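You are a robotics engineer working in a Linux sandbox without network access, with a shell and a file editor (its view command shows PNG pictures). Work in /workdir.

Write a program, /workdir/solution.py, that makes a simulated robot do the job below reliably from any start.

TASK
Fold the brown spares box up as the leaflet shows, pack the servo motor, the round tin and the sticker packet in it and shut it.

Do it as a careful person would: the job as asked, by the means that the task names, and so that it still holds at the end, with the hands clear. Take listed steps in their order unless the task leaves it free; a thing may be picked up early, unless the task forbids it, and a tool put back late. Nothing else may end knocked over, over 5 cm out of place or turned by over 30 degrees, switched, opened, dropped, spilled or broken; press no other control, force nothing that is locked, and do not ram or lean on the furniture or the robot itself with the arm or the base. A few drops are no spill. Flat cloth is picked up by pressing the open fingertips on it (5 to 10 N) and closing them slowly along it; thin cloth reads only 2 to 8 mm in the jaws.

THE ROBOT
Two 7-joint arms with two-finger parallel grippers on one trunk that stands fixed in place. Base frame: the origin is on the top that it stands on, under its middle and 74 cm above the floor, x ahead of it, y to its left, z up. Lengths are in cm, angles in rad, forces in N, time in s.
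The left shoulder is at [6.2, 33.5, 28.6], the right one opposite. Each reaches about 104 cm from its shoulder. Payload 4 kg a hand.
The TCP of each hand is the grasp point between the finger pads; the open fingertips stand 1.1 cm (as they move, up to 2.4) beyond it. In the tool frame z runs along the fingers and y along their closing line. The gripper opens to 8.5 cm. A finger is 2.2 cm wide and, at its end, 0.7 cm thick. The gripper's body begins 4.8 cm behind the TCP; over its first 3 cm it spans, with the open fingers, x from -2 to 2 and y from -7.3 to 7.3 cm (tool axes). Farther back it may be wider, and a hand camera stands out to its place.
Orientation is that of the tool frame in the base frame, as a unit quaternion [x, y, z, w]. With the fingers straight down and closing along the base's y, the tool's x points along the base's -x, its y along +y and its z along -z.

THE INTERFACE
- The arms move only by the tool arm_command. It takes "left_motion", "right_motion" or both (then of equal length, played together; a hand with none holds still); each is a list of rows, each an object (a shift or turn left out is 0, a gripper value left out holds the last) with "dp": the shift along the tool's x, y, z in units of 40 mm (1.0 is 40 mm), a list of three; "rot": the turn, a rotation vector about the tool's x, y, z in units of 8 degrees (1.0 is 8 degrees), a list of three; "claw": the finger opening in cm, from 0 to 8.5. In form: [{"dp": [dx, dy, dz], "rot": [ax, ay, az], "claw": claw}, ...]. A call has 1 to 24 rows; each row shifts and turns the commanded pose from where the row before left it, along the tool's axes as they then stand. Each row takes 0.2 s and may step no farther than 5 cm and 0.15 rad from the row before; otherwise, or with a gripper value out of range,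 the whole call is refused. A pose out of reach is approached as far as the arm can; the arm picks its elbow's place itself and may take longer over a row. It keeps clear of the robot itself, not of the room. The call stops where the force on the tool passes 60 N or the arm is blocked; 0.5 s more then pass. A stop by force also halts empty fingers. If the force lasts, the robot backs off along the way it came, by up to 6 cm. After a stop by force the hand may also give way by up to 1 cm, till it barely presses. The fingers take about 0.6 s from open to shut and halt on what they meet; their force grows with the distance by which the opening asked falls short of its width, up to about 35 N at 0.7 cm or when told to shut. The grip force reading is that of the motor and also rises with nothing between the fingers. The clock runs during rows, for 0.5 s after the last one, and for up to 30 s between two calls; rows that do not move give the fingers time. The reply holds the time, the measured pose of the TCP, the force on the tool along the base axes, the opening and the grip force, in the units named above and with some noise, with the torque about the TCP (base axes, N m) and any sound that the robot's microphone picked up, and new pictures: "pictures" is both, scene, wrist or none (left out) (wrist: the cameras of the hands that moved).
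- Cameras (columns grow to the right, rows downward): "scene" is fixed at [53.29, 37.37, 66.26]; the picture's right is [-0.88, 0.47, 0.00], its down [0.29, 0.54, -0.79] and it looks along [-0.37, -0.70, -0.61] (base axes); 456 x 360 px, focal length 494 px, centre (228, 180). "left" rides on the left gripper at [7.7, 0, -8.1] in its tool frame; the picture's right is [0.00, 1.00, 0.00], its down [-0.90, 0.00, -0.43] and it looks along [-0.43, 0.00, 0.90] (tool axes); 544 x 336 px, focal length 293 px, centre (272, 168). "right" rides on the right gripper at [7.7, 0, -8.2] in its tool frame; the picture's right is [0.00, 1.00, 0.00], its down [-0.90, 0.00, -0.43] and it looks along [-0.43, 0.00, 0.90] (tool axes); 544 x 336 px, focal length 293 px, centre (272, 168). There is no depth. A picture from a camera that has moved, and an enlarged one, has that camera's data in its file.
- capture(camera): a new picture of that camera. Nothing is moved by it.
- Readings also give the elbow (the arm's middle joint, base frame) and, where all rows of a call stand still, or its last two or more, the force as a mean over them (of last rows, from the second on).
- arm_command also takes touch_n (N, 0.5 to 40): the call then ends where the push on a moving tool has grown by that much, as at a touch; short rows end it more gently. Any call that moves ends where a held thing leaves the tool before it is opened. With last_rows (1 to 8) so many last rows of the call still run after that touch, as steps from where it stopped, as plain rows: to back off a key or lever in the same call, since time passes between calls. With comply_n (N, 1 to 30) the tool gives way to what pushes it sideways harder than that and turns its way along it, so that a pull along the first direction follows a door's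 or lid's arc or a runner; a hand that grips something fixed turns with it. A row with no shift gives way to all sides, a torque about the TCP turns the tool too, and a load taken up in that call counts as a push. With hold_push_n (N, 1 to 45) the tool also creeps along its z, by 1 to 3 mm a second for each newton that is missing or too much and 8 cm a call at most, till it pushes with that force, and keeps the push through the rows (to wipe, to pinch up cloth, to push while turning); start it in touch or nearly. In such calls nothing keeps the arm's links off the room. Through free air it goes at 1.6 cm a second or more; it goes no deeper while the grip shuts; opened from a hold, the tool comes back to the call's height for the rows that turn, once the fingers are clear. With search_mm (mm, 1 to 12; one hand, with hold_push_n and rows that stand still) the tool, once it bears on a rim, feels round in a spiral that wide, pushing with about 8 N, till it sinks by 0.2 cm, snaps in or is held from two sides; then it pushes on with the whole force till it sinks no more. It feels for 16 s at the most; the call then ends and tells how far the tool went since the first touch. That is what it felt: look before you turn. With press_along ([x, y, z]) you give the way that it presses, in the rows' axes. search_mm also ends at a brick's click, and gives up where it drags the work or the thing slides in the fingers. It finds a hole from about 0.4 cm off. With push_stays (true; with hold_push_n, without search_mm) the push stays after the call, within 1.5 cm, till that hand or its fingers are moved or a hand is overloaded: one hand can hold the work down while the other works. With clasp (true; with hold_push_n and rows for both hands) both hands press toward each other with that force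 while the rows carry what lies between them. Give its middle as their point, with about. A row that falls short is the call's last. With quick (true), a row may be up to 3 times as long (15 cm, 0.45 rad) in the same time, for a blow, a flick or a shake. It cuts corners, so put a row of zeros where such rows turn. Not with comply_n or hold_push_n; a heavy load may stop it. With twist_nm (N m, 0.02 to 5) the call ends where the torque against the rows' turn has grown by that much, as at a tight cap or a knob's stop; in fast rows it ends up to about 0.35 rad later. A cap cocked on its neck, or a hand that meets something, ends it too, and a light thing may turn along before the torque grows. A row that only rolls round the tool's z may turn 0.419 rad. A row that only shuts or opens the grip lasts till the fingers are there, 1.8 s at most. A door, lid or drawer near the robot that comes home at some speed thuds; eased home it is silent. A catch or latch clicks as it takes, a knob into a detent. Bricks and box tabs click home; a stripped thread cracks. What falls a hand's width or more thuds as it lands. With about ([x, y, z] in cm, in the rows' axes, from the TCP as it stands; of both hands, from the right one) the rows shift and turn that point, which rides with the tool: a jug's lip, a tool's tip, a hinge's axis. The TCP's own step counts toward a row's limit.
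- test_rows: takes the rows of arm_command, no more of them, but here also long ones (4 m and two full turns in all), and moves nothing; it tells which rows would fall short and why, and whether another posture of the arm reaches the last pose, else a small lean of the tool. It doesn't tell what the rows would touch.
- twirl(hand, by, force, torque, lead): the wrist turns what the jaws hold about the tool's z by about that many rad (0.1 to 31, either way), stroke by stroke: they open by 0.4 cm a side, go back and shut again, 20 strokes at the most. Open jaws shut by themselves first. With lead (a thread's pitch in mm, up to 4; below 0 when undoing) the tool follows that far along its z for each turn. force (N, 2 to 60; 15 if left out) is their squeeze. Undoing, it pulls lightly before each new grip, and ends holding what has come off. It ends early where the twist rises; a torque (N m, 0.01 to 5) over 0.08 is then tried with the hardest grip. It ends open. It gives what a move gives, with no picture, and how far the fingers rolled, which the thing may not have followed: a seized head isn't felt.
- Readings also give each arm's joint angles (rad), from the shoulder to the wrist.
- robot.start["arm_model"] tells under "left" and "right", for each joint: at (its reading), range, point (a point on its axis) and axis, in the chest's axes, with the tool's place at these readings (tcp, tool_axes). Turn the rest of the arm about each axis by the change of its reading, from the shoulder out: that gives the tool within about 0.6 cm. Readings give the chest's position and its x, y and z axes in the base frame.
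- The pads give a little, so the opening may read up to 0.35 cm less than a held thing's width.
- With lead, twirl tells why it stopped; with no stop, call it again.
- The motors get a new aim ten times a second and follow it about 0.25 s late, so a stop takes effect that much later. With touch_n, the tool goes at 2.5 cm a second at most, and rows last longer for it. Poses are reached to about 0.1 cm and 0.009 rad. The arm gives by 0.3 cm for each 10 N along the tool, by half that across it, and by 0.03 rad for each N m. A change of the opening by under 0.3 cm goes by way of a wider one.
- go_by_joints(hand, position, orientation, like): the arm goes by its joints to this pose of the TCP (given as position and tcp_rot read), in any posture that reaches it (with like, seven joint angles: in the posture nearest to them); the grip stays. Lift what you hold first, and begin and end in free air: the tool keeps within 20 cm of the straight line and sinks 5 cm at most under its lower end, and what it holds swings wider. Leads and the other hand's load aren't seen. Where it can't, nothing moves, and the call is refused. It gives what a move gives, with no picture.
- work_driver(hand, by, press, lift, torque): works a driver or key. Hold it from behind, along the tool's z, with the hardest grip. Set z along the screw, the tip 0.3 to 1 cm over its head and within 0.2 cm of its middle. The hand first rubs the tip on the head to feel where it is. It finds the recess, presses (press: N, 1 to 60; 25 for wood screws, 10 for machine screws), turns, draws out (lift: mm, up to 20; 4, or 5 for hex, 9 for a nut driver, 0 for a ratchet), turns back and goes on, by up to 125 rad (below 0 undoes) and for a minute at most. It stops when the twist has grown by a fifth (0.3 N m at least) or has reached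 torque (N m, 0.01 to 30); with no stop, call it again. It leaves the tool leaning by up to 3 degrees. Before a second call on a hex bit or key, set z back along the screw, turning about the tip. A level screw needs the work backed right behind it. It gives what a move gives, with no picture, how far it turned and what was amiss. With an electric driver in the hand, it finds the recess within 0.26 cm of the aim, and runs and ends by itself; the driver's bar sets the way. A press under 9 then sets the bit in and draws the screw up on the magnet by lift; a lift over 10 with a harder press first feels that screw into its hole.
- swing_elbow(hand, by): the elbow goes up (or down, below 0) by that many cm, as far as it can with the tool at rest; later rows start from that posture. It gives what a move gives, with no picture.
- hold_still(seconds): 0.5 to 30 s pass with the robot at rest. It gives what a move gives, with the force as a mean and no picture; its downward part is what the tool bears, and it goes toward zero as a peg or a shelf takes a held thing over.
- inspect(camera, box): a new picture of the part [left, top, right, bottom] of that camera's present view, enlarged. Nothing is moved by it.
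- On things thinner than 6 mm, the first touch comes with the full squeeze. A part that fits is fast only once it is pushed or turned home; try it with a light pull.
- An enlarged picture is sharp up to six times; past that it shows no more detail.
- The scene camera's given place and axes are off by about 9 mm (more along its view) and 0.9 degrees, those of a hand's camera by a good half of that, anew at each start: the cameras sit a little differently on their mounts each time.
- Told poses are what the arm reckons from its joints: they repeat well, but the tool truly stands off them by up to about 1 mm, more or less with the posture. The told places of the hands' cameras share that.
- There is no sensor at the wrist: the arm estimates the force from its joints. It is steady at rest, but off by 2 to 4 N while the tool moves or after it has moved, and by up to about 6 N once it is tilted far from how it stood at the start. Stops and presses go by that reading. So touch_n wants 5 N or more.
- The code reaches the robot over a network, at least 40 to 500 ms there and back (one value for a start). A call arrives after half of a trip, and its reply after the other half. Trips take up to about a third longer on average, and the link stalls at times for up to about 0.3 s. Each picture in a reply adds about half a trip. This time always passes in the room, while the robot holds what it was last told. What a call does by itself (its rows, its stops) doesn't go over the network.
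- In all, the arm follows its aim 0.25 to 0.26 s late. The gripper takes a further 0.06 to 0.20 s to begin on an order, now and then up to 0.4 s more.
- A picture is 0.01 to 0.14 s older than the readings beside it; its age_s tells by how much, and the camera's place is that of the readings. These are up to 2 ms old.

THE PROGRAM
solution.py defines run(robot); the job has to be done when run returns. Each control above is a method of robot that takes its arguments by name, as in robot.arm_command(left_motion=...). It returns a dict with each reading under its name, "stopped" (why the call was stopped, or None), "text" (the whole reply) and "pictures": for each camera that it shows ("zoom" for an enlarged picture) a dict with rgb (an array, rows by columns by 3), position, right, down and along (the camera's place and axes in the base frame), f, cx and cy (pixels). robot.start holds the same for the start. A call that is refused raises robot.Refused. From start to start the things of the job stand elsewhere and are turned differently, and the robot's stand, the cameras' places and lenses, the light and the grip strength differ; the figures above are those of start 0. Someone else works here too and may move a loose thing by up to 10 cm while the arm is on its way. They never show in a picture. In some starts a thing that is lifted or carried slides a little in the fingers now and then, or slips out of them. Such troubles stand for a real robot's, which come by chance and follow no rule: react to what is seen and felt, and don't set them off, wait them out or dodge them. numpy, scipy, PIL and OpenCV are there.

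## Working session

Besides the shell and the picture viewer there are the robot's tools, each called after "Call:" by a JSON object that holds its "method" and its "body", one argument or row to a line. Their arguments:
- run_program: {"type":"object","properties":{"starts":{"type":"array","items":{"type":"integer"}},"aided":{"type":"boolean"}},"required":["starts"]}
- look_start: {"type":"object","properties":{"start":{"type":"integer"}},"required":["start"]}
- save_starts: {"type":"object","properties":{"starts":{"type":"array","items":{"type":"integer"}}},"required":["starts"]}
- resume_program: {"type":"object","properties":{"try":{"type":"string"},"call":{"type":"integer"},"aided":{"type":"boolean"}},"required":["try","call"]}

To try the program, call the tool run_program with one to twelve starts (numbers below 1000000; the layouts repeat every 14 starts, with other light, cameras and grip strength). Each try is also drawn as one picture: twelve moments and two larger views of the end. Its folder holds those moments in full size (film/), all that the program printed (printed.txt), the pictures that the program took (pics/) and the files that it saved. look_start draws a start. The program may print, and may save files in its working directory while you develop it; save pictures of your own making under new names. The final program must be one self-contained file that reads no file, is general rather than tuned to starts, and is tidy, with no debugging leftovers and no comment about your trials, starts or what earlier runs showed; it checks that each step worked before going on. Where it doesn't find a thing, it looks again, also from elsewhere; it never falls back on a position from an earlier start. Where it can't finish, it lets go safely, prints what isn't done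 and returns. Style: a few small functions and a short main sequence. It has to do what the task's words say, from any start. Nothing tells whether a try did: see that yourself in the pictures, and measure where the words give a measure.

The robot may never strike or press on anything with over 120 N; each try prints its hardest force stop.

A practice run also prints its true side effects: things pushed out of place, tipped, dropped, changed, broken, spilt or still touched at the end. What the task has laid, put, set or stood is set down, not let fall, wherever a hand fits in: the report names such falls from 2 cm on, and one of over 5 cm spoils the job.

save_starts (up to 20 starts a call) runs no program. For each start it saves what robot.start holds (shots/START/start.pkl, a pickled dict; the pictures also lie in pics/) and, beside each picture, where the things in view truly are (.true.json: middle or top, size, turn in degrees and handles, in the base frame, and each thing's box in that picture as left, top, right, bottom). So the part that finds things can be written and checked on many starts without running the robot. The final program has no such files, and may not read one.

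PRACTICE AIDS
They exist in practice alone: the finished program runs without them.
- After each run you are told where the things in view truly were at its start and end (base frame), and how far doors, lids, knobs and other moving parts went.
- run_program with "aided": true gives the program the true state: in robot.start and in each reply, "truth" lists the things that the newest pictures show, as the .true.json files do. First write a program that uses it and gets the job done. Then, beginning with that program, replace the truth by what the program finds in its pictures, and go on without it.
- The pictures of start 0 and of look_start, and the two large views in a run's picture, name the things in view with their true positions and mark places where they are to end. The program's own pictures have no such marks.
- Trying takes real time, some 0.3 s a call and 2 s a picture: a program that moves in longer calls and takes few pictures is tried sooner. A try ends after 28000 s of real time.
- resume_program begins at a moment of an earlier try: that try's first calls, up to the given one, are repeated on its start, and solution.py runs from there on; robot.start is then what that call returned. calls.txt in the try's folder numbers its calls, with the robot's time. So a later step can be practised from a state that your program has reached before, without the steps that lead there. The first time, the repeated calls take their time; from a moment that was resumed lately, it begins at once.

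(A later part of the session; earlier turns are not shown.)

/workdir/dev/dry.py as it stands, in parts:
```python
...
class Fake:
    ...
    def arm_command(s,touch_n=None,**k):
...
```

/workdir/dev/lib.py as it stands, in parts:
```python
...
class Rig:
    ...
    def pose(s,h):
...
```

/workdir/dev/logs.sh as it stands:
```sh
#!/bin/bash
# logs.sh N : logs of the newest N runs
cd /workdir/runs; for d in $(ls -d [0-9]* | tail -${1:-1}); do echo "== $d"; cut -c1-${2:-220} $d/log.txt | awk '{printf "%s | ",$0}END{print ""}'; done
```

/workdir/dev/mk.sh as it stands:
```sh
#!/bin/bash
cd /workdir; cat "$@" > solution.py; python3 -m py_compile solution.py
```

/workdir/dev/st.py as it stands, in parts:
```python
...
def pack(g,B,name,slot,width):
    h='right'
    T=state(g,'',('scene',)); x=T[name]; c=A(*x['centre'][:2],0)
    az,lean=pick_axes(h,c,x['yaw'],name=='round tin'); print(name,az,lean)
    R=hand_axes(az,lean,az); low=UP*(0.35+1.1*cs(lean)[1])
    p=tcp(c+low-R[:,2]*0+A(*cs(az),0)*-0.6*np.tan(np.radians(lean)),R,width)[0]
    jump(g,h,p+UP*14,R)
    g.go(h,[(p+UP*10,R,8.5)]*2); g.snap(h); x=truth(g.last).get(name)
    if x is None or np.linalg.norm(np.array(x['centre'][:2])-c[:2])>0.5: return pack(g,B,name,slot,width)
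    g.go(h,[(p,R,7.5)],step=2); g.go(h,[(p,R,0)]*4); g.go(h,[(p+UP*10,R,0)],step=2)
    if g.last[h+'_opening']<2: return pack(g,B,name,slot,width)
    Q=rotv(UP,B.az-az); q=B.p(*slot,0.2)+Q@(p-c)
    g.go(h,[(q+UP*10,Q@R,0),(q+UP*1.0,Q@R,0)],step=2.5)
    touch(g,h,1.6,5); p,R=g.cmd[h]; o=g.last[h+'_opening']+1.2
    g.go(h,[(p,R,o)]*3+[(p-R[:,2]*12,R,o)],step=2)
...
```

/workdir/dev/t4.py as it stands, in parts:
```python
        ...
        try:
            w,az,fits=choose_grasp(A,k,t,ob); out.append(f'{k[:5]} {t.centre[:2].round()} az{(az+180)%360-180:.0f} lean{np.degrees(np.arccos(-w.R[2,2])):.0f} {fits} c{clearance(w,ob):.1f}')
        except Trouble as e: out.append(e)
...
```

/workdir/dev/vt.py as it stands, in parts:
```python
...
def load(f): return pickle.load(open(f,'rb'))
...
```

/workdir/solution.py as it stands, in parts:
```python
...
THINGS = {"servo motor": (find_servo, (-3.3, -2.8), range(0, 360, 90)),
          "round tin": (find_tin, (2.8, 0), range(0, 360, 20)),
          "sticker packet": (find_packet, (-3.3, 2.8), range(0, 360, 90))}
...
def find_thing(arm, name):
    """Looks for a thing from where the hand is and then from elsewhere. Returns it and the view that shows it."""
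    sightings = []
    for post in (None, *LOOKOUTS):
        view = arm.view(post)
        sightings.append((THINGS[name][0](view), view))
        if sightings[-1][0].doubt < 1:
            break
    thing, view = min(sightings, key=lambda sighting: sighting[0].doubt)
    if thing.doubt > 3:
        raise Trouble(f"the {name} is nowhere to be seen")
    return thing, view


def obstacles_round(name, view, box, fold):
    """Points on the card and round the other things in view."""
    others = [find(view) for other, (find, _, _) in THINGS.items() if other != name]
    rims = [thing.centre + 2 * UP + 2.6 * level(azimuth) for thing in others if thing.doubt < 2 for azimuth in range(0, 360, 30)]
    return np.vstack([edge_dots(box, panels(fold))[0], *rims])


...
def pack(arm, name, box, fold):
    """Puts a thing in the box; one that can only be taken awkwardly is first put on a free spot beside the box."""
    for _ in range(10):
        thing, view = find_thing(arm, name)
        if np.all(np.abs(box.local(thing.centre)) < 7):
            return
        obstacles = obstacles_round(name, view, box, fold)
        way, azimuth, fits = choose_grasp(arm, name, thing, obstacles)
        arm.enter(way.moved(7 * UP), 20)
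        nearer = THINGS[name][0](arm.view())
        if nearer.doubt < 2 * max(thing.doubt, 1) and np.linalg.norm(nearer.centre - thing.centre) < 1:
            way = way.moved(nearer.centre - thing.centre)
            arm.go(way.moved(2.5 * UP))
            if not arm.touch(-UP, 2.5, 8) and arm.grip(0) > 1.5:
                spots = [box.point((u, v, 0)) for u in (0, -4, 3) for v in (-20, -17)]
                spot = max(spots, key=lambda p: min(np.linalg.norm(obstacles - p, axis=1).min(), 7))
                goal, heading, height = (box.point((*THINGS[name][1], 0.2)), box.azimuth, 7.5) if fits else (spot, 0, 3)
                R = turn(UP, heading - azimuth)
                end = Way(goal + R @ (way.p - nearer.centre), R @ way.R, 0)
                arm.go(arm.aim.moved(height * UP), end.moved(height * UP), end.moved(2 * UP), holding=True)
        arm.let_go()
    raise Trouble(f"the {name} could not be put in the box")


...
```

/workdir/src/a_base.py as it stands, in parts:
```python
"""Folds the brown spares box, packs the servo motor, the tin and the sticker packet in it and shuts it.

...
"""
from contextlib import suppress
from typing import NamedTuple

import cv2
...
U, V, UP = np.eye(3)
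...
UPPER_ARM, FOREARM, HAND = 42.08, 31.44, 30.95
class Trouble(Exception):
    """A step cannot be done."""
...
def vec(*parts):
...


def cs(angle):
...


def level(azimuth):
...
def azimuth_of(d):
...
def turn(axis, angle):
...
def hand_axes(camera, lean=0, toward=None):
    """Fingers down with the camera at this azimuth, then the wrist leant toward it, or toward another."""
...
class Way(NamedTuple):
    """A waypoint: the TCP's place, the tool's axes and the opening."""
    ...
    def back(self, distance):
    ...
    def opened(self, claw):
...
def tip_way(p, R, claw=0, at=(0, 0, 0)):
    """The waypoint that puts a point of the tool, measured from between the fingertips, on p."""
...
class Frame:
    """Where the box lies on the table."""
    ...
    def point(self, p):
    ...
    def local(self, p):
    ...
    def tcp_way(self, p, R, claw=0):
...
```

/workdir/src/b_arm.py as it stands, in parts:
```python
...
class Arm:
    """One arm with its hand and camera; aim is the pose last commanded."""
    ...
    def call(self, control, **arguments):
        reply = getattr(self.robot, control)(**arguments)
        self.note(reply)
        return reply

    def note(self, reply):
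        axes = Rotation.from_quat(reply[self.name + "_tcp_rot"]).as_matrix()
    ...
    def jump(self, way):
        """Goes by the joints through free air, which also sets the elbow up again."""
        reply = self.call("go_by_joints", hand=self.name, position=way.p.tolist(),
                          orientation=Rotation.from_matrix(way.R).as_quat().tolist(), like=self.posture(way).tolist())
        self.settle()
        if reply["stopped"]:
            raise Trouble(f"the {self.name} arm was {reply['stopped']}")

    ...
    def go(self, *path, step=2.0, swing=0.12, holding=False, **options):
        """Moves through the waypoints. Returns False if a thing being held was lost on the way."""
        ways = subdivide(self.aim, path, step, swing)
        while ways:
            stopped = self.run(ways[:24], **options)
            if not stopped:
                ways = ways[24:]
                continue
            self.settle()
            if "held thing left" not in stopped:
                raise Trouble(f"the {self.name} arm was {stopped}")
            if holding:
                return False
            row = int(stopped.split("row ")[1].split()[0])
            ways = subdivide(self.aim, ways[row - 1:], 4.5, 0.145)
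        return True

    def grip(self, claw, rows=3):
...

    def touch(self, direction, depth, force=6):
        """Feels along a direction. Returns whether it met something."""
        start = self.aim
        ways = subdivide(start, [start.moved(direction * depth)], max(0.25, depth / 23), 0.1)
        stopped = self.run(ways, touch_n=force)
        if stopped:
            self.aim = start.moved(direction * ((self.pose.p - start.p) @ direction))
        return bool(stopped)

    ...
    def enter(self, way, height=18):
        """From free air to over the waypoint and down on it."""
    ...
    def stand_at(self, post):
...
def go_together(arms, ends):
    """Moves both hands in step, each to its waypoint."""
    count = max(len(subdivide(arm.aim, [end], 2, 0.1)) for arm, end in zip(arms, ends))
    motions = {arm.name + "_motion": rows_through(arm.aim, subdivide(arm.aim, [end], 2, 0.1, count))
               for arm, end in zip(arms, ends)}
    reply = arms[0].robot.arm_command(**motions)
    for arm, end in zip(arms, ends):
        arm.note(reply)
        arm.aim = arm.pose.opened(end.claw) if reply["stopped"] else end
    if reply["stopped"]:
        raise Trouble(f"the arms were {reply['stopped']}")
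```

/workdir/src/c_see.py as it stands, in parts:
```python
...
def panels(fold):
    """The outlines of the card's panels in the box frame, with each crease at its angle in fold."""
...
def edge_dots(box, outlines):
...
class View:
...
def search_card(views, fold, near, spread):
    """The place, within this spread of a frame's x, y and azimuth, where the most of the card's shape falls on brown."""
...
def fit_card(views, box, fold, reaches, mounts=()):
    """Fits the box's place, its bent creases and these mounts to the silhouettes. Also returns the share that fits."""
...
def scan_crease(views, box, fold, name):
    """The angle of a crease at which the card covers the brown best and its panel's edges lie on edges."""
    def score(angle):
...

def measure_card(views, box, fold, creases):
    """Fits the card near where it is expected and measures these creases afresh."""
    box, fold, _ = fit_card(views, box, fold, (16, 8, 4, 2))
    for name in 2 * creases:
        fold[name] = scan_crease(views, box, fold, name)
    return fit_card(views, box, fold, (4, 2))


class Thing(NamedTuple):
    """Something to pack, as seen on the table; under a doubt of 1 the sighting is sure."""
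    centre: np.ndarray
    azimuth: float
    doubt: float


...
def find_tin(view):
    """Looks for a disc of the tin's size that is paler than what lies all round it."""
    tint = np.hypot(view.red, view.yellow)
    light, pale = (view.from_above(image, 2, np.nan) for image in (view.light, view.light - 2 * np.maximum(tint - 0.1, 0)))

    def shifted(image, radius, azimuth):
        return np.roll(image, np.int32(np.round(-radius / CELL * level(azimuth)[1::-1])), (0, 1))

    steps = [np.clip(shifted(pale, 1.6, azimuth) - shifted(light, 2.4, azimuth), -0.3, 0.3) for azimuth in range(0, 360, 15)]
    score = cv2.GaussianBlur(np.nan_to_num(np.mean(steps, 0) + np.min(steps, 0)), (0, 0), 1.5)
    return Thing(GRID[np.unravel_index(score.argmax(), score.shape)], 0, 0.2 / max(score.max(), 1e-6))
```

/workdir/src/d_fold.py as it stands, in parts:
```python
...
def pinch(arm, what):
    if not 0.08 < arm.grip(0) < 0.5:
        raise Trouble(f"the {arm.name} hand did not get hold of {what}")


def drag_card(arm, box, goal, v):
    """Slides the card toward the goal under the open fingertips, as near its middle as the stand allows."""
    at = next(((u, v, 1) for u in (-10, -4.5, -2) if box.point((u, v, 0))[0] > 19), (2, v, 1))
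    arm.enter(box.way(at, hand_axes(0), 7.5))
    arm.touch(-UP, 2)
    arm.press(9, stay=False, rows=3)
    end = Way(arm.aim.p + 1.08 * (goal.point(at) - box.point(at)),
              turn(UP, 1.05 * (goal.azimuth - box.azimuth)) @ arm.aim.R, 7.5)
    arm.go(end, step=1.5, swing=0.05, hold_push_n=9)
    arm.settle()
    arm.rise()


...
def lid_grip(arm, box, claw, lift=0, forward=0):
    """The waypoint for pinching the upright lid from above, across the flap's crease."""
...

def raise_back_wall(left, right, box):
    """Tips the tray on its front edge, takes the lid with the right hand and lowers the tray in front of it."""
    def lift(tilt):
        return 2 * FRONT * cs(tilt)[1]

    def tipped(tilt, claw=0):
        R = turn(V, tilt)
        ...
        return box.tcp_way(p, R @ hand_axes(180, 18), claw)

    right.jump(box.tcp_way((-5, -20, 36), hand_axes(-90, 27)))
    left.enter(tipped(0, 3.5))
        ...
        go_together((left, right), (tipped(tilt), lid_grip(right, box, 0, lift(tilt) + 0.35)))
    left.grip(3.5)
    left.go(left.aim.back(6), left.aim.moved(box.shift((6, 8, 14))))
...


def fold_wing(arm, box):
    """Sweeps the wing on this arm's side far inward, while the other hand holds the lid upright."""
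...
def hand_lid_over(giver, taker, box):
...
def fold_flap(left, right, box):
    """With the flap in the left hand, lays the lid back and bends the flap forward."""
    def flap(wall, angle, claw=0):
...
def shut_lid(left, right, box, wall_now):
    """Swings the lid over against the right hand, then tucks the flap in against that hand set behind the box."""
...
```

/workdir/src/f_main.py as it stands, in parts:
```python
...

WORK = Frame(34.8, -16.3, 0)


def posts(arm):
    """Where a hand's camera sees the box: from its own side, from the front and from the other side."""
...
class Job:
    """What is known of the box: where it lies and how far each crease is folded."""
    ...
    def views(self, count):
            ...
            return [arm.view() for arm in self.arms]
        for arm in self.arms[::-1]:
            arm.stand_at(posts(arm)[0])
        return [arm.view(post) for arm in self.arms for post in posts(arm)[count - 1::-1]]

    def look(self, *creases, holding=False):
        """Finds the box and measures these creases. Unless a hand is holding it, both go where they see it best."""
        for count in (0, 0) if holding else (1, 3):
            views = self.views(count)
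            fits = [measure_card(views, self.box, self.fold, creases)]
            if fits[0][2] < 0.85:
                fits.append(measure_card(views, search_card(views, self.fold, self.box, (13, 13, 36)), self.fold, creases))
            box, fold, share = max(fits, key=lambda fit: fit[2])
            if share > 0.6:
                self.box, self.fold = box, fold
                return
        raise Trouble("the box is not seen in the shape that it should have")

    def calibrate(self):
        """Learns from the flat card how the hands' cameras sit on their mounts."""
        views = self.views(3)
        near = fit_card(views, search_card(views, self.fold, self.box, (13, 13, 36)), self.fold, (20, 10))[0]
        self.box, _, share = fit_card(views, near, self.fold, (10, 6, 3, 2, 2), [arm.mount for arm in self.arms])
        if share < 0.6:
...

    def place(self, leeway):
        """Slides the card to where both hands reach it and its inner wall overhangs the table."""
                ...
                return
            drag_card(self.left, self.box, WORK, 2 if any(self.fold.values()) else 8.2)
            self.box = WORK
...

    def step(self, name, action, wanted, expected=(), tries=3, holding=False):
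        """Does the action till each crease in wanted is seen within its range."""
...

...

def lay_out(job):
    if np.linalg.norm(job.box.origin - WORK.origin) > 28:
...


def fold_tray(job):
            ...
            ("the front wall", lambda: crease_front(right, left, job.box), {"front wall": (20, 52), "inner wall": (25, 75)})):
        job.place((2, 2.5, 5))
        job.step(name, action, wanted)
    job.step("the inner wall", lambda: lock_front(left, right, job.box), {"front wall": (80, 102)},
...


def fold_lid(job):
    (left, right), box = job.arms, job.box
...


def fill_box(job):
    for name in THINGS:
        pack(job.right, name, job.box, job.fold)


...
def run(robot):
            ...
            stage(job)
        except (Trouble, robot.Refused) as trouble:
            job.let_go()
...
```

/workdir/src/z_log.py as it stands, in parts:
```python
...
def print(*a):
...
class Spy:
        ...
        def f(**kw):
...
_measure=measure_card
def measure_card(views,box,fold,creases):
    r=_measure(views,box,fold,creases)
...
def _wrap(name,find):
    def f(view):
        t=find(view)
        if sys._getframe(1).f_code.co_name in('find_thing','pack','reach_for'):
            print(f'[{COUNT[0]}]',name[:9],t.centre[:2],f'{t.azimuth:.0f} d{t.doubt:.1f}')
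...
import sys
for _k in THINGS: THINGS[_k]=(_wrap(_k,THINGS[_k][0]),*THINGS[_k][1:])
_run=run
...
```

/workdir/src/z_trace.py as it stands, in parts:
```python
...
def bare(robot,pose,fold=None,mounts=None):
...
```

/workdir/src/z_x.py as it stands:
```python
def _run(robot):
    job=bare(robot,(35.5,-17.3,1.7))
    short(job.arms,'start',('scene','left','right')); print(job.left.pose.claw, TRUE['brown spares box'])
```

View /workdir/pics/m.png

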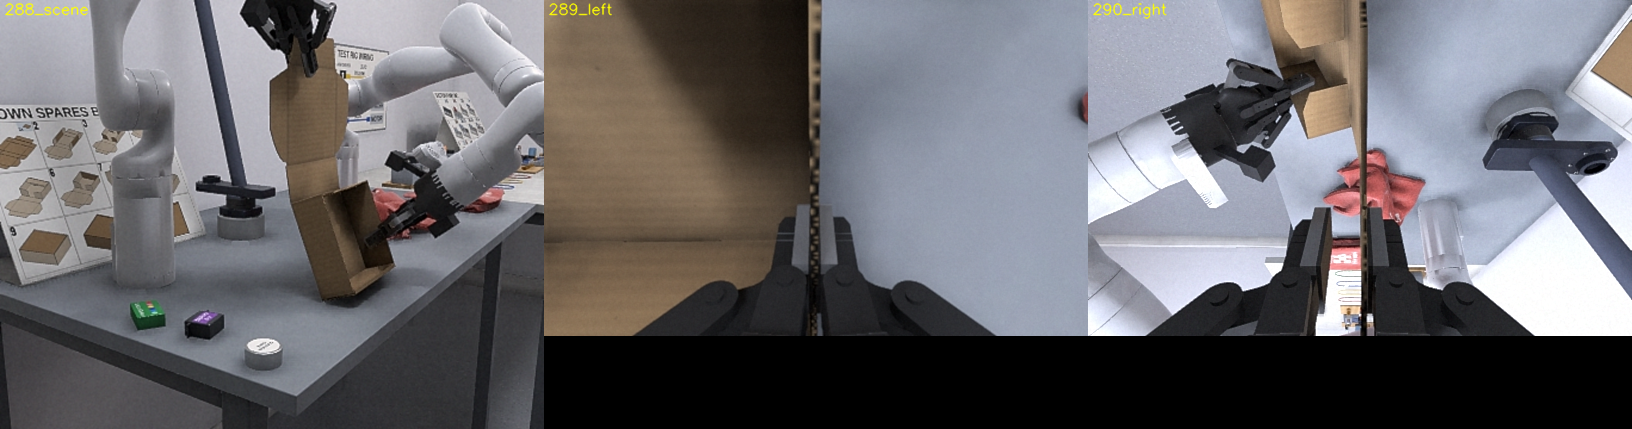

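```bash
cd /workdir; python3 - <<'E'
def sub(f,a,b):
    s=open(f).read(); assert s.count(a)==1,(f,a,s.count(a)); open(f,'w').write(s.replace(a,b))
def between(f,a,b,new):
    s=open(f).read(); i=s.index(a); j=s.index(b,i) if b else len(s); open(f,'w').write(s[:i]+new+s[j:])
sub('src/b_arm.py','''        reply = getattr(self.robot, control)(**arguments)
''','''        try:
            reply = getattr(self.robot, control)(**arguments)
        except self.robot.Refused as refusal:
            raise Trouble(f"a move of the {self.name} arm was refused: {refusal}") from refusal
''')
sub('src/b_arm.py','''    def touch(self, direction''','''    def holds_card(self):
        return 0.08 < self.pose.claw < 0.5

    def touch(self, direction''')
sub('src/b_arm.py','''    reply = arms[0].robot.arm_command(**motions)
''','''    reply = arms[0].call("arm_command", **motions)
''')
sub('src/b_arm.py','''    if reply["stopped"]:
        raise Trouble(f"the arms were''','''    if reply["stopped"] and "held thing left" not in reply["stopped"]:
        raise Trouble(f"the arms were''')
sub('src/b_arm.py','''raise Trouble(f"the {self.name} arm was {stopped}")''','''raise Trouble(f"a move was {stopped}")''')
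between('src/c_see.py','def measure_card','class Thing','''def measure_card(views, box, fold, creases):
    """Fits the card near where it is expected and measures these creases afresh."""
    box, fold, share = fit_card(views, box, fold, (16, 8, 4, 2))
    for _ in creases[:2]:
        for name in creases:
            fold[name] = scan_crease(views, box, fold, name)
        box, fold, share = fit_card(views, box, fold, (8, 4, 2))
    return box, fold, share


''')
sub('src/d_fold.py','''    if not 0.08 < arm.grip(0) < 0.5:
''','''    arm.grip(0)
    if not arm.holds_card():
''')
between('src/d_fold.py','def drag_card','    arm.enter(box.way(at','''def drag_card(arm, box, goal, flat):
    """Slides the card toward the goal under the open fingertips, as near its middle as the stand allows."""
    places = [(u, 8.2, 1) for u in (-10, -4.5, -2, 2)] if flat else [(-2, 0, 1), (3, 0, 1)]
    at = next((place for place in places if box.point(place)[0] > 19), places[-1])
''')
sub('src/d_fold.py','def raise_back_wall(left, right, box):','def raise_back_wall(left, right, box, wall_now):')
between('src/d_fold.py','    right.jump(box.tcp_way((-5, -20, 36)','    left.grip(3.5)','''    def catch(lean, claw, deeper=0):
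        c, s = cs(lean)
        return lid_grip(right, box, claw, lift(68) + 18.2 * (s - 1) + 0.15 - deeper, -18.2 * c)

    right.jump(box.tcp_way((-5, -20, 36), hand_axes(-90, 27)))
    left.enter(tipped(0, 3.5))
    pinch(left, "the side")
    left.go(*map(tipped, (10, 20, 35, 50, 68)), step=1.5, swing=0.1)
    leans = 90 + (wall_now - 23.5) * vec(1, 0.55, 0.13)
    right.go(catch(leans[0], 8.5, 0.7).back(9))
    right.go(catch(leans[0], 8.5, 0.7), catch(leans[1], 6, 0.5), catch(leans[2], 3), catch(90, 1.5), step=1.5)
    right.grip(0)
    tilt = 68
    while tilt > 25 and right.holds_card():
        tilt -= 8.6
        go_together((left, right), (tipped(tilt), lid_grip(right, box, 0, lift(tilt) + 0.35)))
    if not right.holds_card():
        right.let_go(7)
        pinch(left, "the side")
        left.go(*map(tipped, np.linspace(tilt, 0, 6)), step=1.5, swing=0.1)
        raise Trouble("the lid did not stay in the right hand")
''')
sub('src/d_fold.py','while tilt > 25 and','while tilt > 26 and')
between('src/f_main.py','        for arm in self.arms[::-1]:\n            arm.stand_at','    def calibrate','''        for arm in self.arms[::-1]:
            with suppress(Trouble):
                arm.stand_at(posts(arm)[0])
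        return [arm.view(post) for arm in self.arms for post in posts(arm)[count - 1::-1]]

    def look(self, creases=(), guesses=({},), holding=False):
        """Finds the box, near its last place or farther off, in one of the guessed shapes, and measures these creases."""
        for count in (0, 0) if holding else (1, 3):
            views, fits = self.views(count), []
            for guess, moved in product(guesses, (False, True)):
                fold = {**self.fold, **guess}
                near = search_card(views, fold, self.box, SPREAD) if moved else self.box
                fits.append(measure_card(views, near, fold, creases))
                if fits[-1][2] > 0.82:
                    break
            box, fold, share = max(fits, key=lambda fit: fit[2])
            if share > 0.6:
                self.box, self.fold = box, fold
                return
        raise Trouble("the box is not seen in the shape that it should have")

''')
sub('src/a_base.py','from contextlib import suppress\n','from contextlib import suppress\nfrom itertools import product\n')
sub('src/f_main.py','search_card(views, self.fold, self.box, (13, 13, 36))','search_card(views, self.fold, self.box, SPREAD)')
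sub('src/f_main.py','WORK = Frame(34.8, -16.3, 0)\n','WORK = Frame(34.8, -16.3, 0)\nSPREAD = (13, 13, 36)\n')
sub('src/f_main.py','2 if any(self.fold.values()) else 8.2)','not any(self.fold.values()))')
between('src/f_main.py','    def step(','def lay_out','''    def step(self, name, action, wanted, also=(), tries=3, holding=False):
        """Does the action till each crease in wanted is seen within its range. Also tells other creases' new angles."""
        for _ in range(tries):
            if tries > 1 and not holding:
                self.place((2, 2.5, 5))
            before, trouble = dict(self.fold), None
            try:
                action()
            except Trouble as error:
                if holding:
                    raise
                trouble = error
                self.let_go()
            expected = dict(also, **{crease: np.mean(span) for crease, span in wanted.items()})
            self.look(list(wanted), (before, expected) if trouble else (expected, before), holding)
            if not trouble and all(low <= self.fold[crease] <= high for crease, (low, high) in wanted.items()):
                return
        raise trouble or Trouble(f"{name} would not fold")

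    def let_go(self):
        """Frees both hands, a shut one that may be holding the card down last."""
        for arm in sorted(self.arms, key=lambda arm: -arm.pose.claw):
            with suppress(Trouble):
                arm.let_go(4)


''')
sub('src/f_main.py','''        job.place((2, 2.5, 5))
        job.step(name''','''        job.step(name''')
between('src/f_main.py','def fold_lid','def run','''def crease_lid(job):
    """Raises the back wall and, with the lid held upright, folds the wings and then the flap."""
    (left, right), box = job.arms, job.box
    raise_back_wall(left, right, box, job.fold["back wall"])
    job.box = Frame(*box.point(1.1 * U)[:2], box.azimuth)
    job.look(["back wall"], [{"back wall": 77, "lid": 13}], holding=True)
    for arm, holder, wing in ((left, right, "wing+"), (right, left, "wing-")):
        pinch(holder, "the lid")
        job.step(f"the {arm.name} wing", lambda: fold_wing(arm, box), {wing: (80, 112)}, holding=True)
        if arm is left:
            hand_lid_over(right, left, box)
    fold_flap(left, right, job.box)


def fold_lid(job):
    job.step("the lid", lambda: crease_lid(job),
             {"back wall": (15, 49), "wing+": (78, 114), "wing-": (78, 114), "flap": (40, 80)}, {"lid": 0}, tries=4)


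def fill_box(job):
    for name in THINGS:
        pack(job.right, name, job.box, job.fold)


def shut_box(job):
    job.look(["back wall"])
    job.step("the lid", lambda: shut_lid(job.left, job.right, job.box, job.fold["back wall"]),
             {"back wall": (80, 100), "lid": (80, 100)}, {"flap": 88}, tries=1)
    if job.fold["back wall"] + job.fold["lid"] < 175:
        raise Trouble("the lid stands ajar")


''')
sub('src/f_main.py','except (Trouble, robot.Refused) as trouble:','except Trouble as trouble:')
E
cat > src/e_pack.py <<'E'
# ---------------------------------------------------------------- packing

class Kind(NamedTuple):
    """How a thing is found, its length and width, and its place in the box."""
    find: object
    length: float
    width: float
    slot: tuple


KINDS = {"servo motor": Kind(find_servo, 5.4, 4.2, (-3.3, -2.8)),
         "round tin": Kind(find_tin, 4.3, 4.3, (2.8, 0)),
         "sticker packet": Kind(find_packet, 5.5, 3.6, (-3.3, 2.8))}
LOOKOUTS = [Way(vec(*place), hand_axes(*angles), 8.5) for place, angles in (
    ((38, -32, 26), (0,)), ((30, -44, 26), (90, 20, -90)), ((28, -47, 24), (0, 12)), ((37, -27, 24), (-90,)))]


def find_thing(arm, name):
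    """Looks for a thing from where the hand is and then from elsewhere. Returns it and the view that shows it."""
    sightings = []
    for post in (None, *LOOKOUTS):
        view = arm.view(post)
        sightings.append((KINDS[name].find(view), view))
        if sightings[-1][0].doubt < 1:
            break
    thing, view = min(sightings, key=lambda sighting: sighting[0].doubt)
    if thing.doubt > 2.7:
        raise Trouble(f"the {name} is nowhere to be seen")
    return thing, view


def rim(kind, thing):
    """Points round the top edge of a thing."""
    points = np.array([level(azimuth) for azimuth in range(0, 360, 30)])
    if kind.length > kind.width:
        points = np.clip(1.9 * points, -1, 1)
    return thing.centre + 2 * UP + points * vec(kind.length, kind.width, 0) / 2 @ turn(UP, thing.azimuth).T


def obstacles_round(name, view, box, fold):
    """Points on the card and round the other things in view."""
    others = [(kind, kind.find(view)) for other, kind in KINDS.items() if other != name]
    return np.vstack([edge_dots(box, panels(fold))[0], *[rim(kind, thing) for kind, thing in others if thing.doubt < 2]])


def clearance(way, obstacles):
    """How near fingers, knuckles and camera come to an obstacle when the hand goes straight down on the waypoint."""
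    balls = [(x, side * (way.claw / 2 + 0.35), 1, 0.45) for x in (-0.7, 0.7) for side in (-1, 1)]
    balls = vec(*balls, (0, 5, -5.5, 2), (0, -5, -5.5, 2), (7.8, 0, -8.8, 2.5))
    gaps = (way.p + balls[:, :3] @ way.R.T)[:, None] - obstacles
    gaps[..., 2] = np.maximum(gaps[..., 2], 0)
    return (np.linalg.norm(gaps, axis=2) - balls[:, 3:]).min()


def choose_grasp(arm, kind, thing, obstacles):
    """The best grasp that is clear and in reach, its azimuth and whether the hand then also fits into the box."""
    grasps = []
    for twist, lean in product(range(0, 360, 90 if kind.length > kind.width else 20), range(0, 45, 5)):
        azimuth, (c, s), width = thing.azimuth + twist, cs(lean), kind.length if twist % 180 else kind.width
        askew = abs((azimuth - azimuth_of(thing.centre - arm.shoulder) + 180) % 360 - 180)
        way = tip_way(thing.centre + UP * (0.35 + 1.1 * s) - 0.6 * s / c * level(azimuth), hand_axes(azimuth, lean), width)
        way, fits = way.opened(width + 2.2), lean <= 15 and width == kind.width
        if askew < 110 and np.linalg.norm(way.p - HAND * way.R[:, 2] - arm.shoulder) > 26:
            grasps.append((min(clearance(way, obstacles), 0.8) + 0.4 * fits - lean / 60 - askew / 600, way, azimuth, fits))
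    if not grasps:
        raise Trouble("a thing to pack lies out of reach")
    return max(grasps, key=lambda grasp: grasp[0])[1:]


def take(arm, kind, thing, way):
    """Checks from close above that the thing is still there, feels down and grips. Returns the grasp, or None."""
    arm.enter(way.moved(7 * UP).opened(8.5), 20)
    nearer = kind.find(arm.view())
    if nearer.doubt > 2 * max(thing.doubt, 1) or np.linalg.norm(nearer.centre - thing.centre) > 1.2:
        return None
    arm.go(way.moved(nearer.centre - thing.centre + 5 * UP))
    return not arm.touch(-UP, 5, 8) and arm.grip(0) > 1.5


def free_spot(box, obstacles):
    spots = [box.point((u, v, 0)) for u in (0, -4, 3) for v in (-20, -17)]
    return max(spots, key=lambda spot: min(np.linalg.norm(obstacles - spot, axis=1).min(), 7))


def pack(arm, name, box, fold):
    """Puts a thing in the box, clear of where wings and flap come down, if need be by way of a spot beside the box."""
    kind = KINDS[name]
    for _ in range(10):
        thing, view = find_thing(arm, name)
        reach = box.local(rim(kind, thing))
        if -8 < reach[:, 0].min() and reach[:, 0].max() < 6.2 and np.abs(reach[:, 1]).max() < 7:
            return
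        obstacles = obstacles_round(name, view, box, fold)
        way, azimuth, fits = choose_grasp(arm, kind, thing, obstacles)
        if take(arm, kind, thing, way):
            goal, heading = (box.point((*kind.slot, 0.2)), box.azimuth) if fits else (free_spot(box, obstacles), 0)
            height = 7.5 if fits or np.abs(reach[:, :2]).max() < 10 else 3
            R = turn(UP, heading - azimuth)
            end = Way(goal + R @ (way.p - thing.centre), R @ way.R, 0)
            arm.go(arm.aim.moved(height * UP), end.moved(height * UP), end.moved(2 * UP), holding=True)
        arm.let_go()
    raise Trouble(f"the {name} could not be put in the box")


E
sed -i 's/for name in THINGS/for name in KINDS/' src/f_main.py
python3 - <<'E'
def sub(f,a,b):
    s=open(f).read(); assert s.count(a)==1,(f,a,s.count(a)); open(f,'w').write(s.replace(a,b))
sub('/workdir/src/e_pack.py','''feels down and grips. Returns the grasp, or None."""''','''feels down and grips. Returns whether it has it."""''')
sub('/workdir/src/e_pack.py','''        return None
''','''        return False
''')
sub('/workdir/src/z_log.py',"for _k in THINGS: THINGS[_k]=(_wrap(_k,THINGS[_k][0]),*THINGS[_k][1:])","for _k in KINDS: KINDS[_k]=KINDS[_k]._replace(find=_wrap(_k,KINDS[_k].find))\n_lg=Job.let_go\ndef let_go(job): print(f'[{COUNT[0]}] LETGO',sys.exc_info()[1]); _lg(job)\nJob.let_go=let_go")
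sub('/workdir/src/z_log.py',"'reach_for'","'take'")
sub('/workdir/src/c_see.py',"0, 0.2 / max(score.max(), 1e-6))","0, (0.22 / max(score.max(), 1e-6)) ** 2)")
E
sed -i 's/THINGS/KINDS/; s/choose_grasp(A,k,t,ob)/choose_grasp(A,KINDS[k],t,ob)/; s/np.arccos(-w.R\[2,2\])/np.arccos(min(1,-w.R[2,2]))/' dev/t4.py; python3 dev/t4.py | cut -d'|' -f2-
```

```text
 [0.3 0.8 5. ] | servo [ 27. -43.] az-78 lean10 True c1.9 | round [ 38. -46.] az-30 lean0 True c14.1 | stick [ 19. -45.] az-33 lean15 True c14.5
 [-0.2  0.7 -2. ] | servo [ 40. -48.] az-19 lean0 True c4.5 | round [ 31. -51.] az-36 lean0 True c6.4 | stick [ 19. -52.] az4 lean10 True c19.3
 [-1.1 -0.5  0. ] | servo [ 39. -39.] az16 lean0 True c4.6 | round [ 30. -38.] az-7 lean5 True c6.2 | stick [ 18. -39.] az-51 lean25 False c10.8
 [-0.7 -0.5 -1. ] | servo [ 29. -41.] az-92 lean10 True c2.6 | round [ 38. -40.] az-11 lean0 True c7.7
 [-0.8  0.3 -2. ] | servo [ 41. -44.] az-32 lean0 True c6.4 | round [ 30. -42.] az-17 lean0 True c6.9 | stick [ 19. -43.] az-51 lean20 False c14.2
 [-0.4  0.1 -4. ] | servo [ 39. -40.] az-14 lean0 True c3.7 | round [ 31. -42.] az-17 lean0 True c6.4 | stick [ 21. -40.] az-65 lean20 False c11.8
 [-0.4  0.2  2. ] | servo [ 38. -50.] az-65 lean0 True c3.0 | round [ 29. -50.] az-36 lean0 True c3.3 | stick [ 21. -49.] az-49 lean10 True c19.6
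 [0.5 1.6 3. ] | servo [ 39. -50.] az-85 lean0 True c5.9 | round [ 26. -48.] az-35 lean5 True c17.4
 [-2.4  1.7 -2. ] | servo [20. 42.] az19 lean0 True c9.7 | round [42. 28.] az51 lean0 True c4.2 | stick [34. 35.] az19 lean0 True c37.9
 [-0.9 -0.6  2. ] | servo [ 34. -39.] az-60 lean0 True c3.4 | round [ 25. -37.] az-11 lean15 True c6.0
 [ 0.4 -0.3  2. ] | servo [ 33. -41.] az-68 lean0 True c2.4 | round [ 41. -44.] az-27 lean0 True c12.1 | stick [ 23. -42.] az-61 lean15 True c13.5
 [-0.2  1.4 -5. ] | servo [ 38. -48.] az-60 lean0 True c4.4 | round [ 28. -47.] az-37 lean0 True c2.4 | stick [ 20. -48.] az-67 lean10 False c19.7
 [-1.9  1.9  0. ] | servo [ 37. -48.] az53 lean0 True c11.0 | round [ 19. -43.] az-35 lean20 False c3.2 | stick [ 21. -52.] az-57 lean5 True c22.5
 [-1.2  1.4 -7. ] | servo [ 39. -50.] az-70 lean0 True c4.4 | round [ 29. -47.] az-31 lean0 True c4.0 | stick [ 19. -50.] az-15 lean10 True c18.8
```

```bash
cd /workdir; sed -i 's/self.place((2, 2.5, 5))/self.place((1.5, 2.5, 5))/' src/f_main.py
cat > dev/state.py <<'E'
import sys,pickle,numpy as np
D=pickle.load(open(sys.argv[1],'rb')); p,f,q=D['got']; m=D['mounts']
print('STATE=',([round(float(x),3) for x in p],{k:round(float(v),1) for k,v in f.items()},[[round(float(x),3) for x in a] for a in (m[0],m[-1])]))
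E
python3 dev/state.py runs/049_start28/v232_look.pkl > src/z_x.py; cat >> src/z_x.py <<'E'
N=[0,0]
_gt=go_together
def go_together(arms,ends):
    N[1]+=1
    if N[1]==4: print('TEST open right'); arms[1].grip(3); ends=(ends[0],ends[1].opened(3)); _gt(arms,ends); arms[1].go(arms[1].aim.back(8)); arms[1].grip(0); return
    _gt(arms,ends)
_g2=Arm.go
def go(s,*p,**k):
    r=_g2(s,*p,**k)
    if s.name=='left' and len(p)==5 and k.get('swing')==0.1 and not N[0]:
        N[0]=1; print('TEST open left'); s.grip(1.5); s.go(s.aim.back(4)); s.grip(0)
    return r
Arm.go=go
def _run(robot):
    job=bare(robot,*STATE)
    fold_lid(job); fill_box(job); shut_box(job); print('The box OK')
E
dev/mk.sh src/[a-f]_*.py src/z_log.py src/z_trace.py src/z_x.py
```

```text
(no output)
```

Call:
{"method": "resume_program", "body": {
  "try": "runs/049_start28",
  "call": 232,
  "aided": true
}}

```text
start 28: the program ran to its end; ended at 1249 s after 205 calls; force stops 0; side effects: none; picture: runs/052_start28/film.png
truly, at the start (base frame, cm): brown spares box middle [29.2, -21.8, 0.1], turned 103.0 degrees; servo motor middle [27.0, -43.4, 1.0], turned 102.0 degrees; brown spares box inside top [29.0, -21.9, 0.2], turned 103.0 degrees; round tin middle [38.1, -45.8, 1.0], turned -90.0 degrees; sticker packet middle [18.7, -44.9, 0.9], turned 147.0 degrees; brown spares box inner wall middle [44.6, -18.3, 0.1], turned to -0.0 degrees (shut 90.0, open 0.0); brown spares box right front ear middle [36.7, -9.1, 0.1], turned to -0.0 degrees (shut 90.0, open 0.0); brown spares box left side middle [31.5, -32.3, 0.1], turned to -0.0 degrees (shut 90.0, open 0.0); brown spares box wall top middle [41.8, -18.9, 0.1], turned to -0.0 degrees (shut 90.0, open 0.0);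 brown spares box left front ear middle [41.4, -30.0, 0.1], turned to -0.0 degrees (shut 90.0, open 0.0); brown spares box front wall middle [39.0, -19.6, 0.1], turned to -0.0 degrees (shut 90.0, open 0.0); brown spares box left back ear middle [21.7, -34.5, 0.1], turned to 0.0 degrees (shut 90.0, open 0.0); brown spares box right side middle [26.8, -11.3, 0.1], turned to -0.0 degrees (shut 90.0, open 0.0); brown spares box left lid wing middle [11.6, -35.9, 0.1], turned to 0.0 degrees (shut 90.0, open 0.0); brown spares box back wall middle [19.3, -24.1, 0.1], turned to -0.0 degrees (shut 90.0, open 0.0)
truly, at the end (base frame, cm): brown spares box left lid wing middle [35.8, -24.7, 3.3], turned to 96.1 degrees (shut 90.0, open 0.0); brown spares box left side middle [36.0, -25.3, 2.8], turned to 89.3 degrees (shut 90.0, open 0.0); brown spares box right lid wing middle [36.2, -9.6, 3.3], turned to 94.0 degrees (shut 90.0, open 0.0); brown spares box right side middle [36.4, -9.1, 2.8], turned to 89.9 degrees (shut 90.0, open 0.0); brown spares box lid middle [35.6, -17.2, 5.4], turned to 92.3 degrees (shut 90.0, open 0.0); brown spares box back wall middle [28.6, -17.0, 2.8], turned to 87.8 degrees (shut 90.0, open 0.0); brown spares box wall top middle [43.4, -17.4, 5.4], turned to 86.5 degrees (shut 90.0, open 0.0); brown spares box lid flap middle [42.8, -17.4, 3.1], turned to 87.5 degrees (shut 90.0, open 0.0); brown spares box inner wall middle [43.2, -17.4, 2.8], turned to 92.7 degrees (shut 90.0, open 0.0); brown spares box front wall middle [43.7, -17.4, 2.8], turned to 89.5 degrees (shut 90.0, open 0.0); red t-shirt middle [22.5, 24.8, 2.6], its own corners (two of the hem, then the upper outer ends) [[28.0, 27.1, 0.6], [25.4, 22.4, 0.2], [21.6, 28.1,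 0.1], [22.6, 10.2, 0.7]], the middle of its top edge [18.5, 21.0, 0.2], 20% lying open
truly, parts that move: brown spares box inner wall turns from 90 (shut) to 0 (open) degrees: -0 at the start, -0 to 126.6 on the way, 92.7 at the end; brown spares box right front ear turns from 90 (shut) to 0 (open) degrees: -0 at the start, -20.4 to 158.6 on the way, 89.6 at the end; brown spares box left side turns from 90 (shut) to 0 (open) degrees: -0 at the start, -0 to 145.8 on the way, 89.3 at the end; brown spares box wall top turns from 90 (shut) to 0 (open) degrees: -0 at the start, -0 to 88.6 on the way, 86.5 at the end; brown spares box left front ear turns from 90 (shut) to 0 (open) degrees: -0 at the start, -18.9 to 158.7 on the way, 89.6 at the end; brown spares box front wall turns from 90 (shut) to 0 (open) degrees: -0 at the start, -0.1 to 90.5 on the way, 89.5 at the end; brown spares box left back ear turns from 90 (shut) to 0 (open) degrees: 0 at the start, -18.9 to 159.7 on the way, 89.6 at the end; brown spares box right side turns from 90 (shut) to 0 (open) degrees: -0 at the start, -0 to 146.3 on the way, 89.9 at the end
The box OK
```

```bash
cd /workdir; dev/logs.sh 1
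```

```text
== 052_start28
TEST open left | [16] LETGO the left hand did not get hold of the side | [20] left hand out of reach, approached as far as the arm can: row 3 (row 3: joint 6 at its end (1 is at the shoulder); short by 1.7 cm and 0.0 rad) | [26] [ 31.8 -17.5  -5.5] q1.00 BW=0(-0) W+=-1(0) W-=1(0) FL=0 | [32] lost | [37] [ 34.4 -16.9  -1.4] q1.00 | TEST open right | [56] LETGO the lid did not stay in the right hand | [66] [ 34.4 -17.   -1.5] q0.99 BW=8(10) W+=-0(0) W-=2(1) FL=3(2) | [84] [ 34.6 -16.5  -1.7] q0.88 BW=89(76) | [92] [ 35.4 -16.9  -1.7] q0.74 W+=98(96) | [92] [ 34.6 -16.9  -1.8] q0.71 W+=99(96) | [92] [ 35.4 -16.9  -1.7] q0.86 W+=94(96) | [105] [ 35.8 -16.8  -1.1] q0.87 W-=100(96) | [124] [ 35.9 -16.7  -0.7] q0.90 BW=31(32) W+=95(96) W-=93(96) FL=61(60) | [125] servo mot [ 18.3 -22.7] 160 d7.7 | [128] servo mot [ 27.3 -43.4] 101 d0.8 | [131] servo mot [ 27.5 -43.4] 103 d0.3 | [139] servo mot [ 32.4 -19.4] 177 d0.3 | [140] round tin [9.5 3.6] 0 d3.7 | [143] round tin [ 38.1 -45.8] 0 d0.2 | [146] round tin [ 38.2 -45.9] 0 d0.2 | [150] lost | [153] round tin [ 38.9 -35.5] 0 d0.2 | [156] round tin [ 38.8 -35.5] 0 d0.2 | [164] round tin [ 38.5 -16.9] 0 d0.2 | [165] sticker p [ 18.6 -45. ] 146 d0.2 | [168] sticker p [ 18.7 -44.9] 147 d0.1 | [177] sticker p [ 32.4 -13.6] 180 d0.2 | [181] [ 36.  -17.2  -1.3] q0.90 BW=30(32) | [205] [ 35.8 -17.2  -1.4] q0.96 BW=92(88) LID=87(92) | The box OK | 
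```

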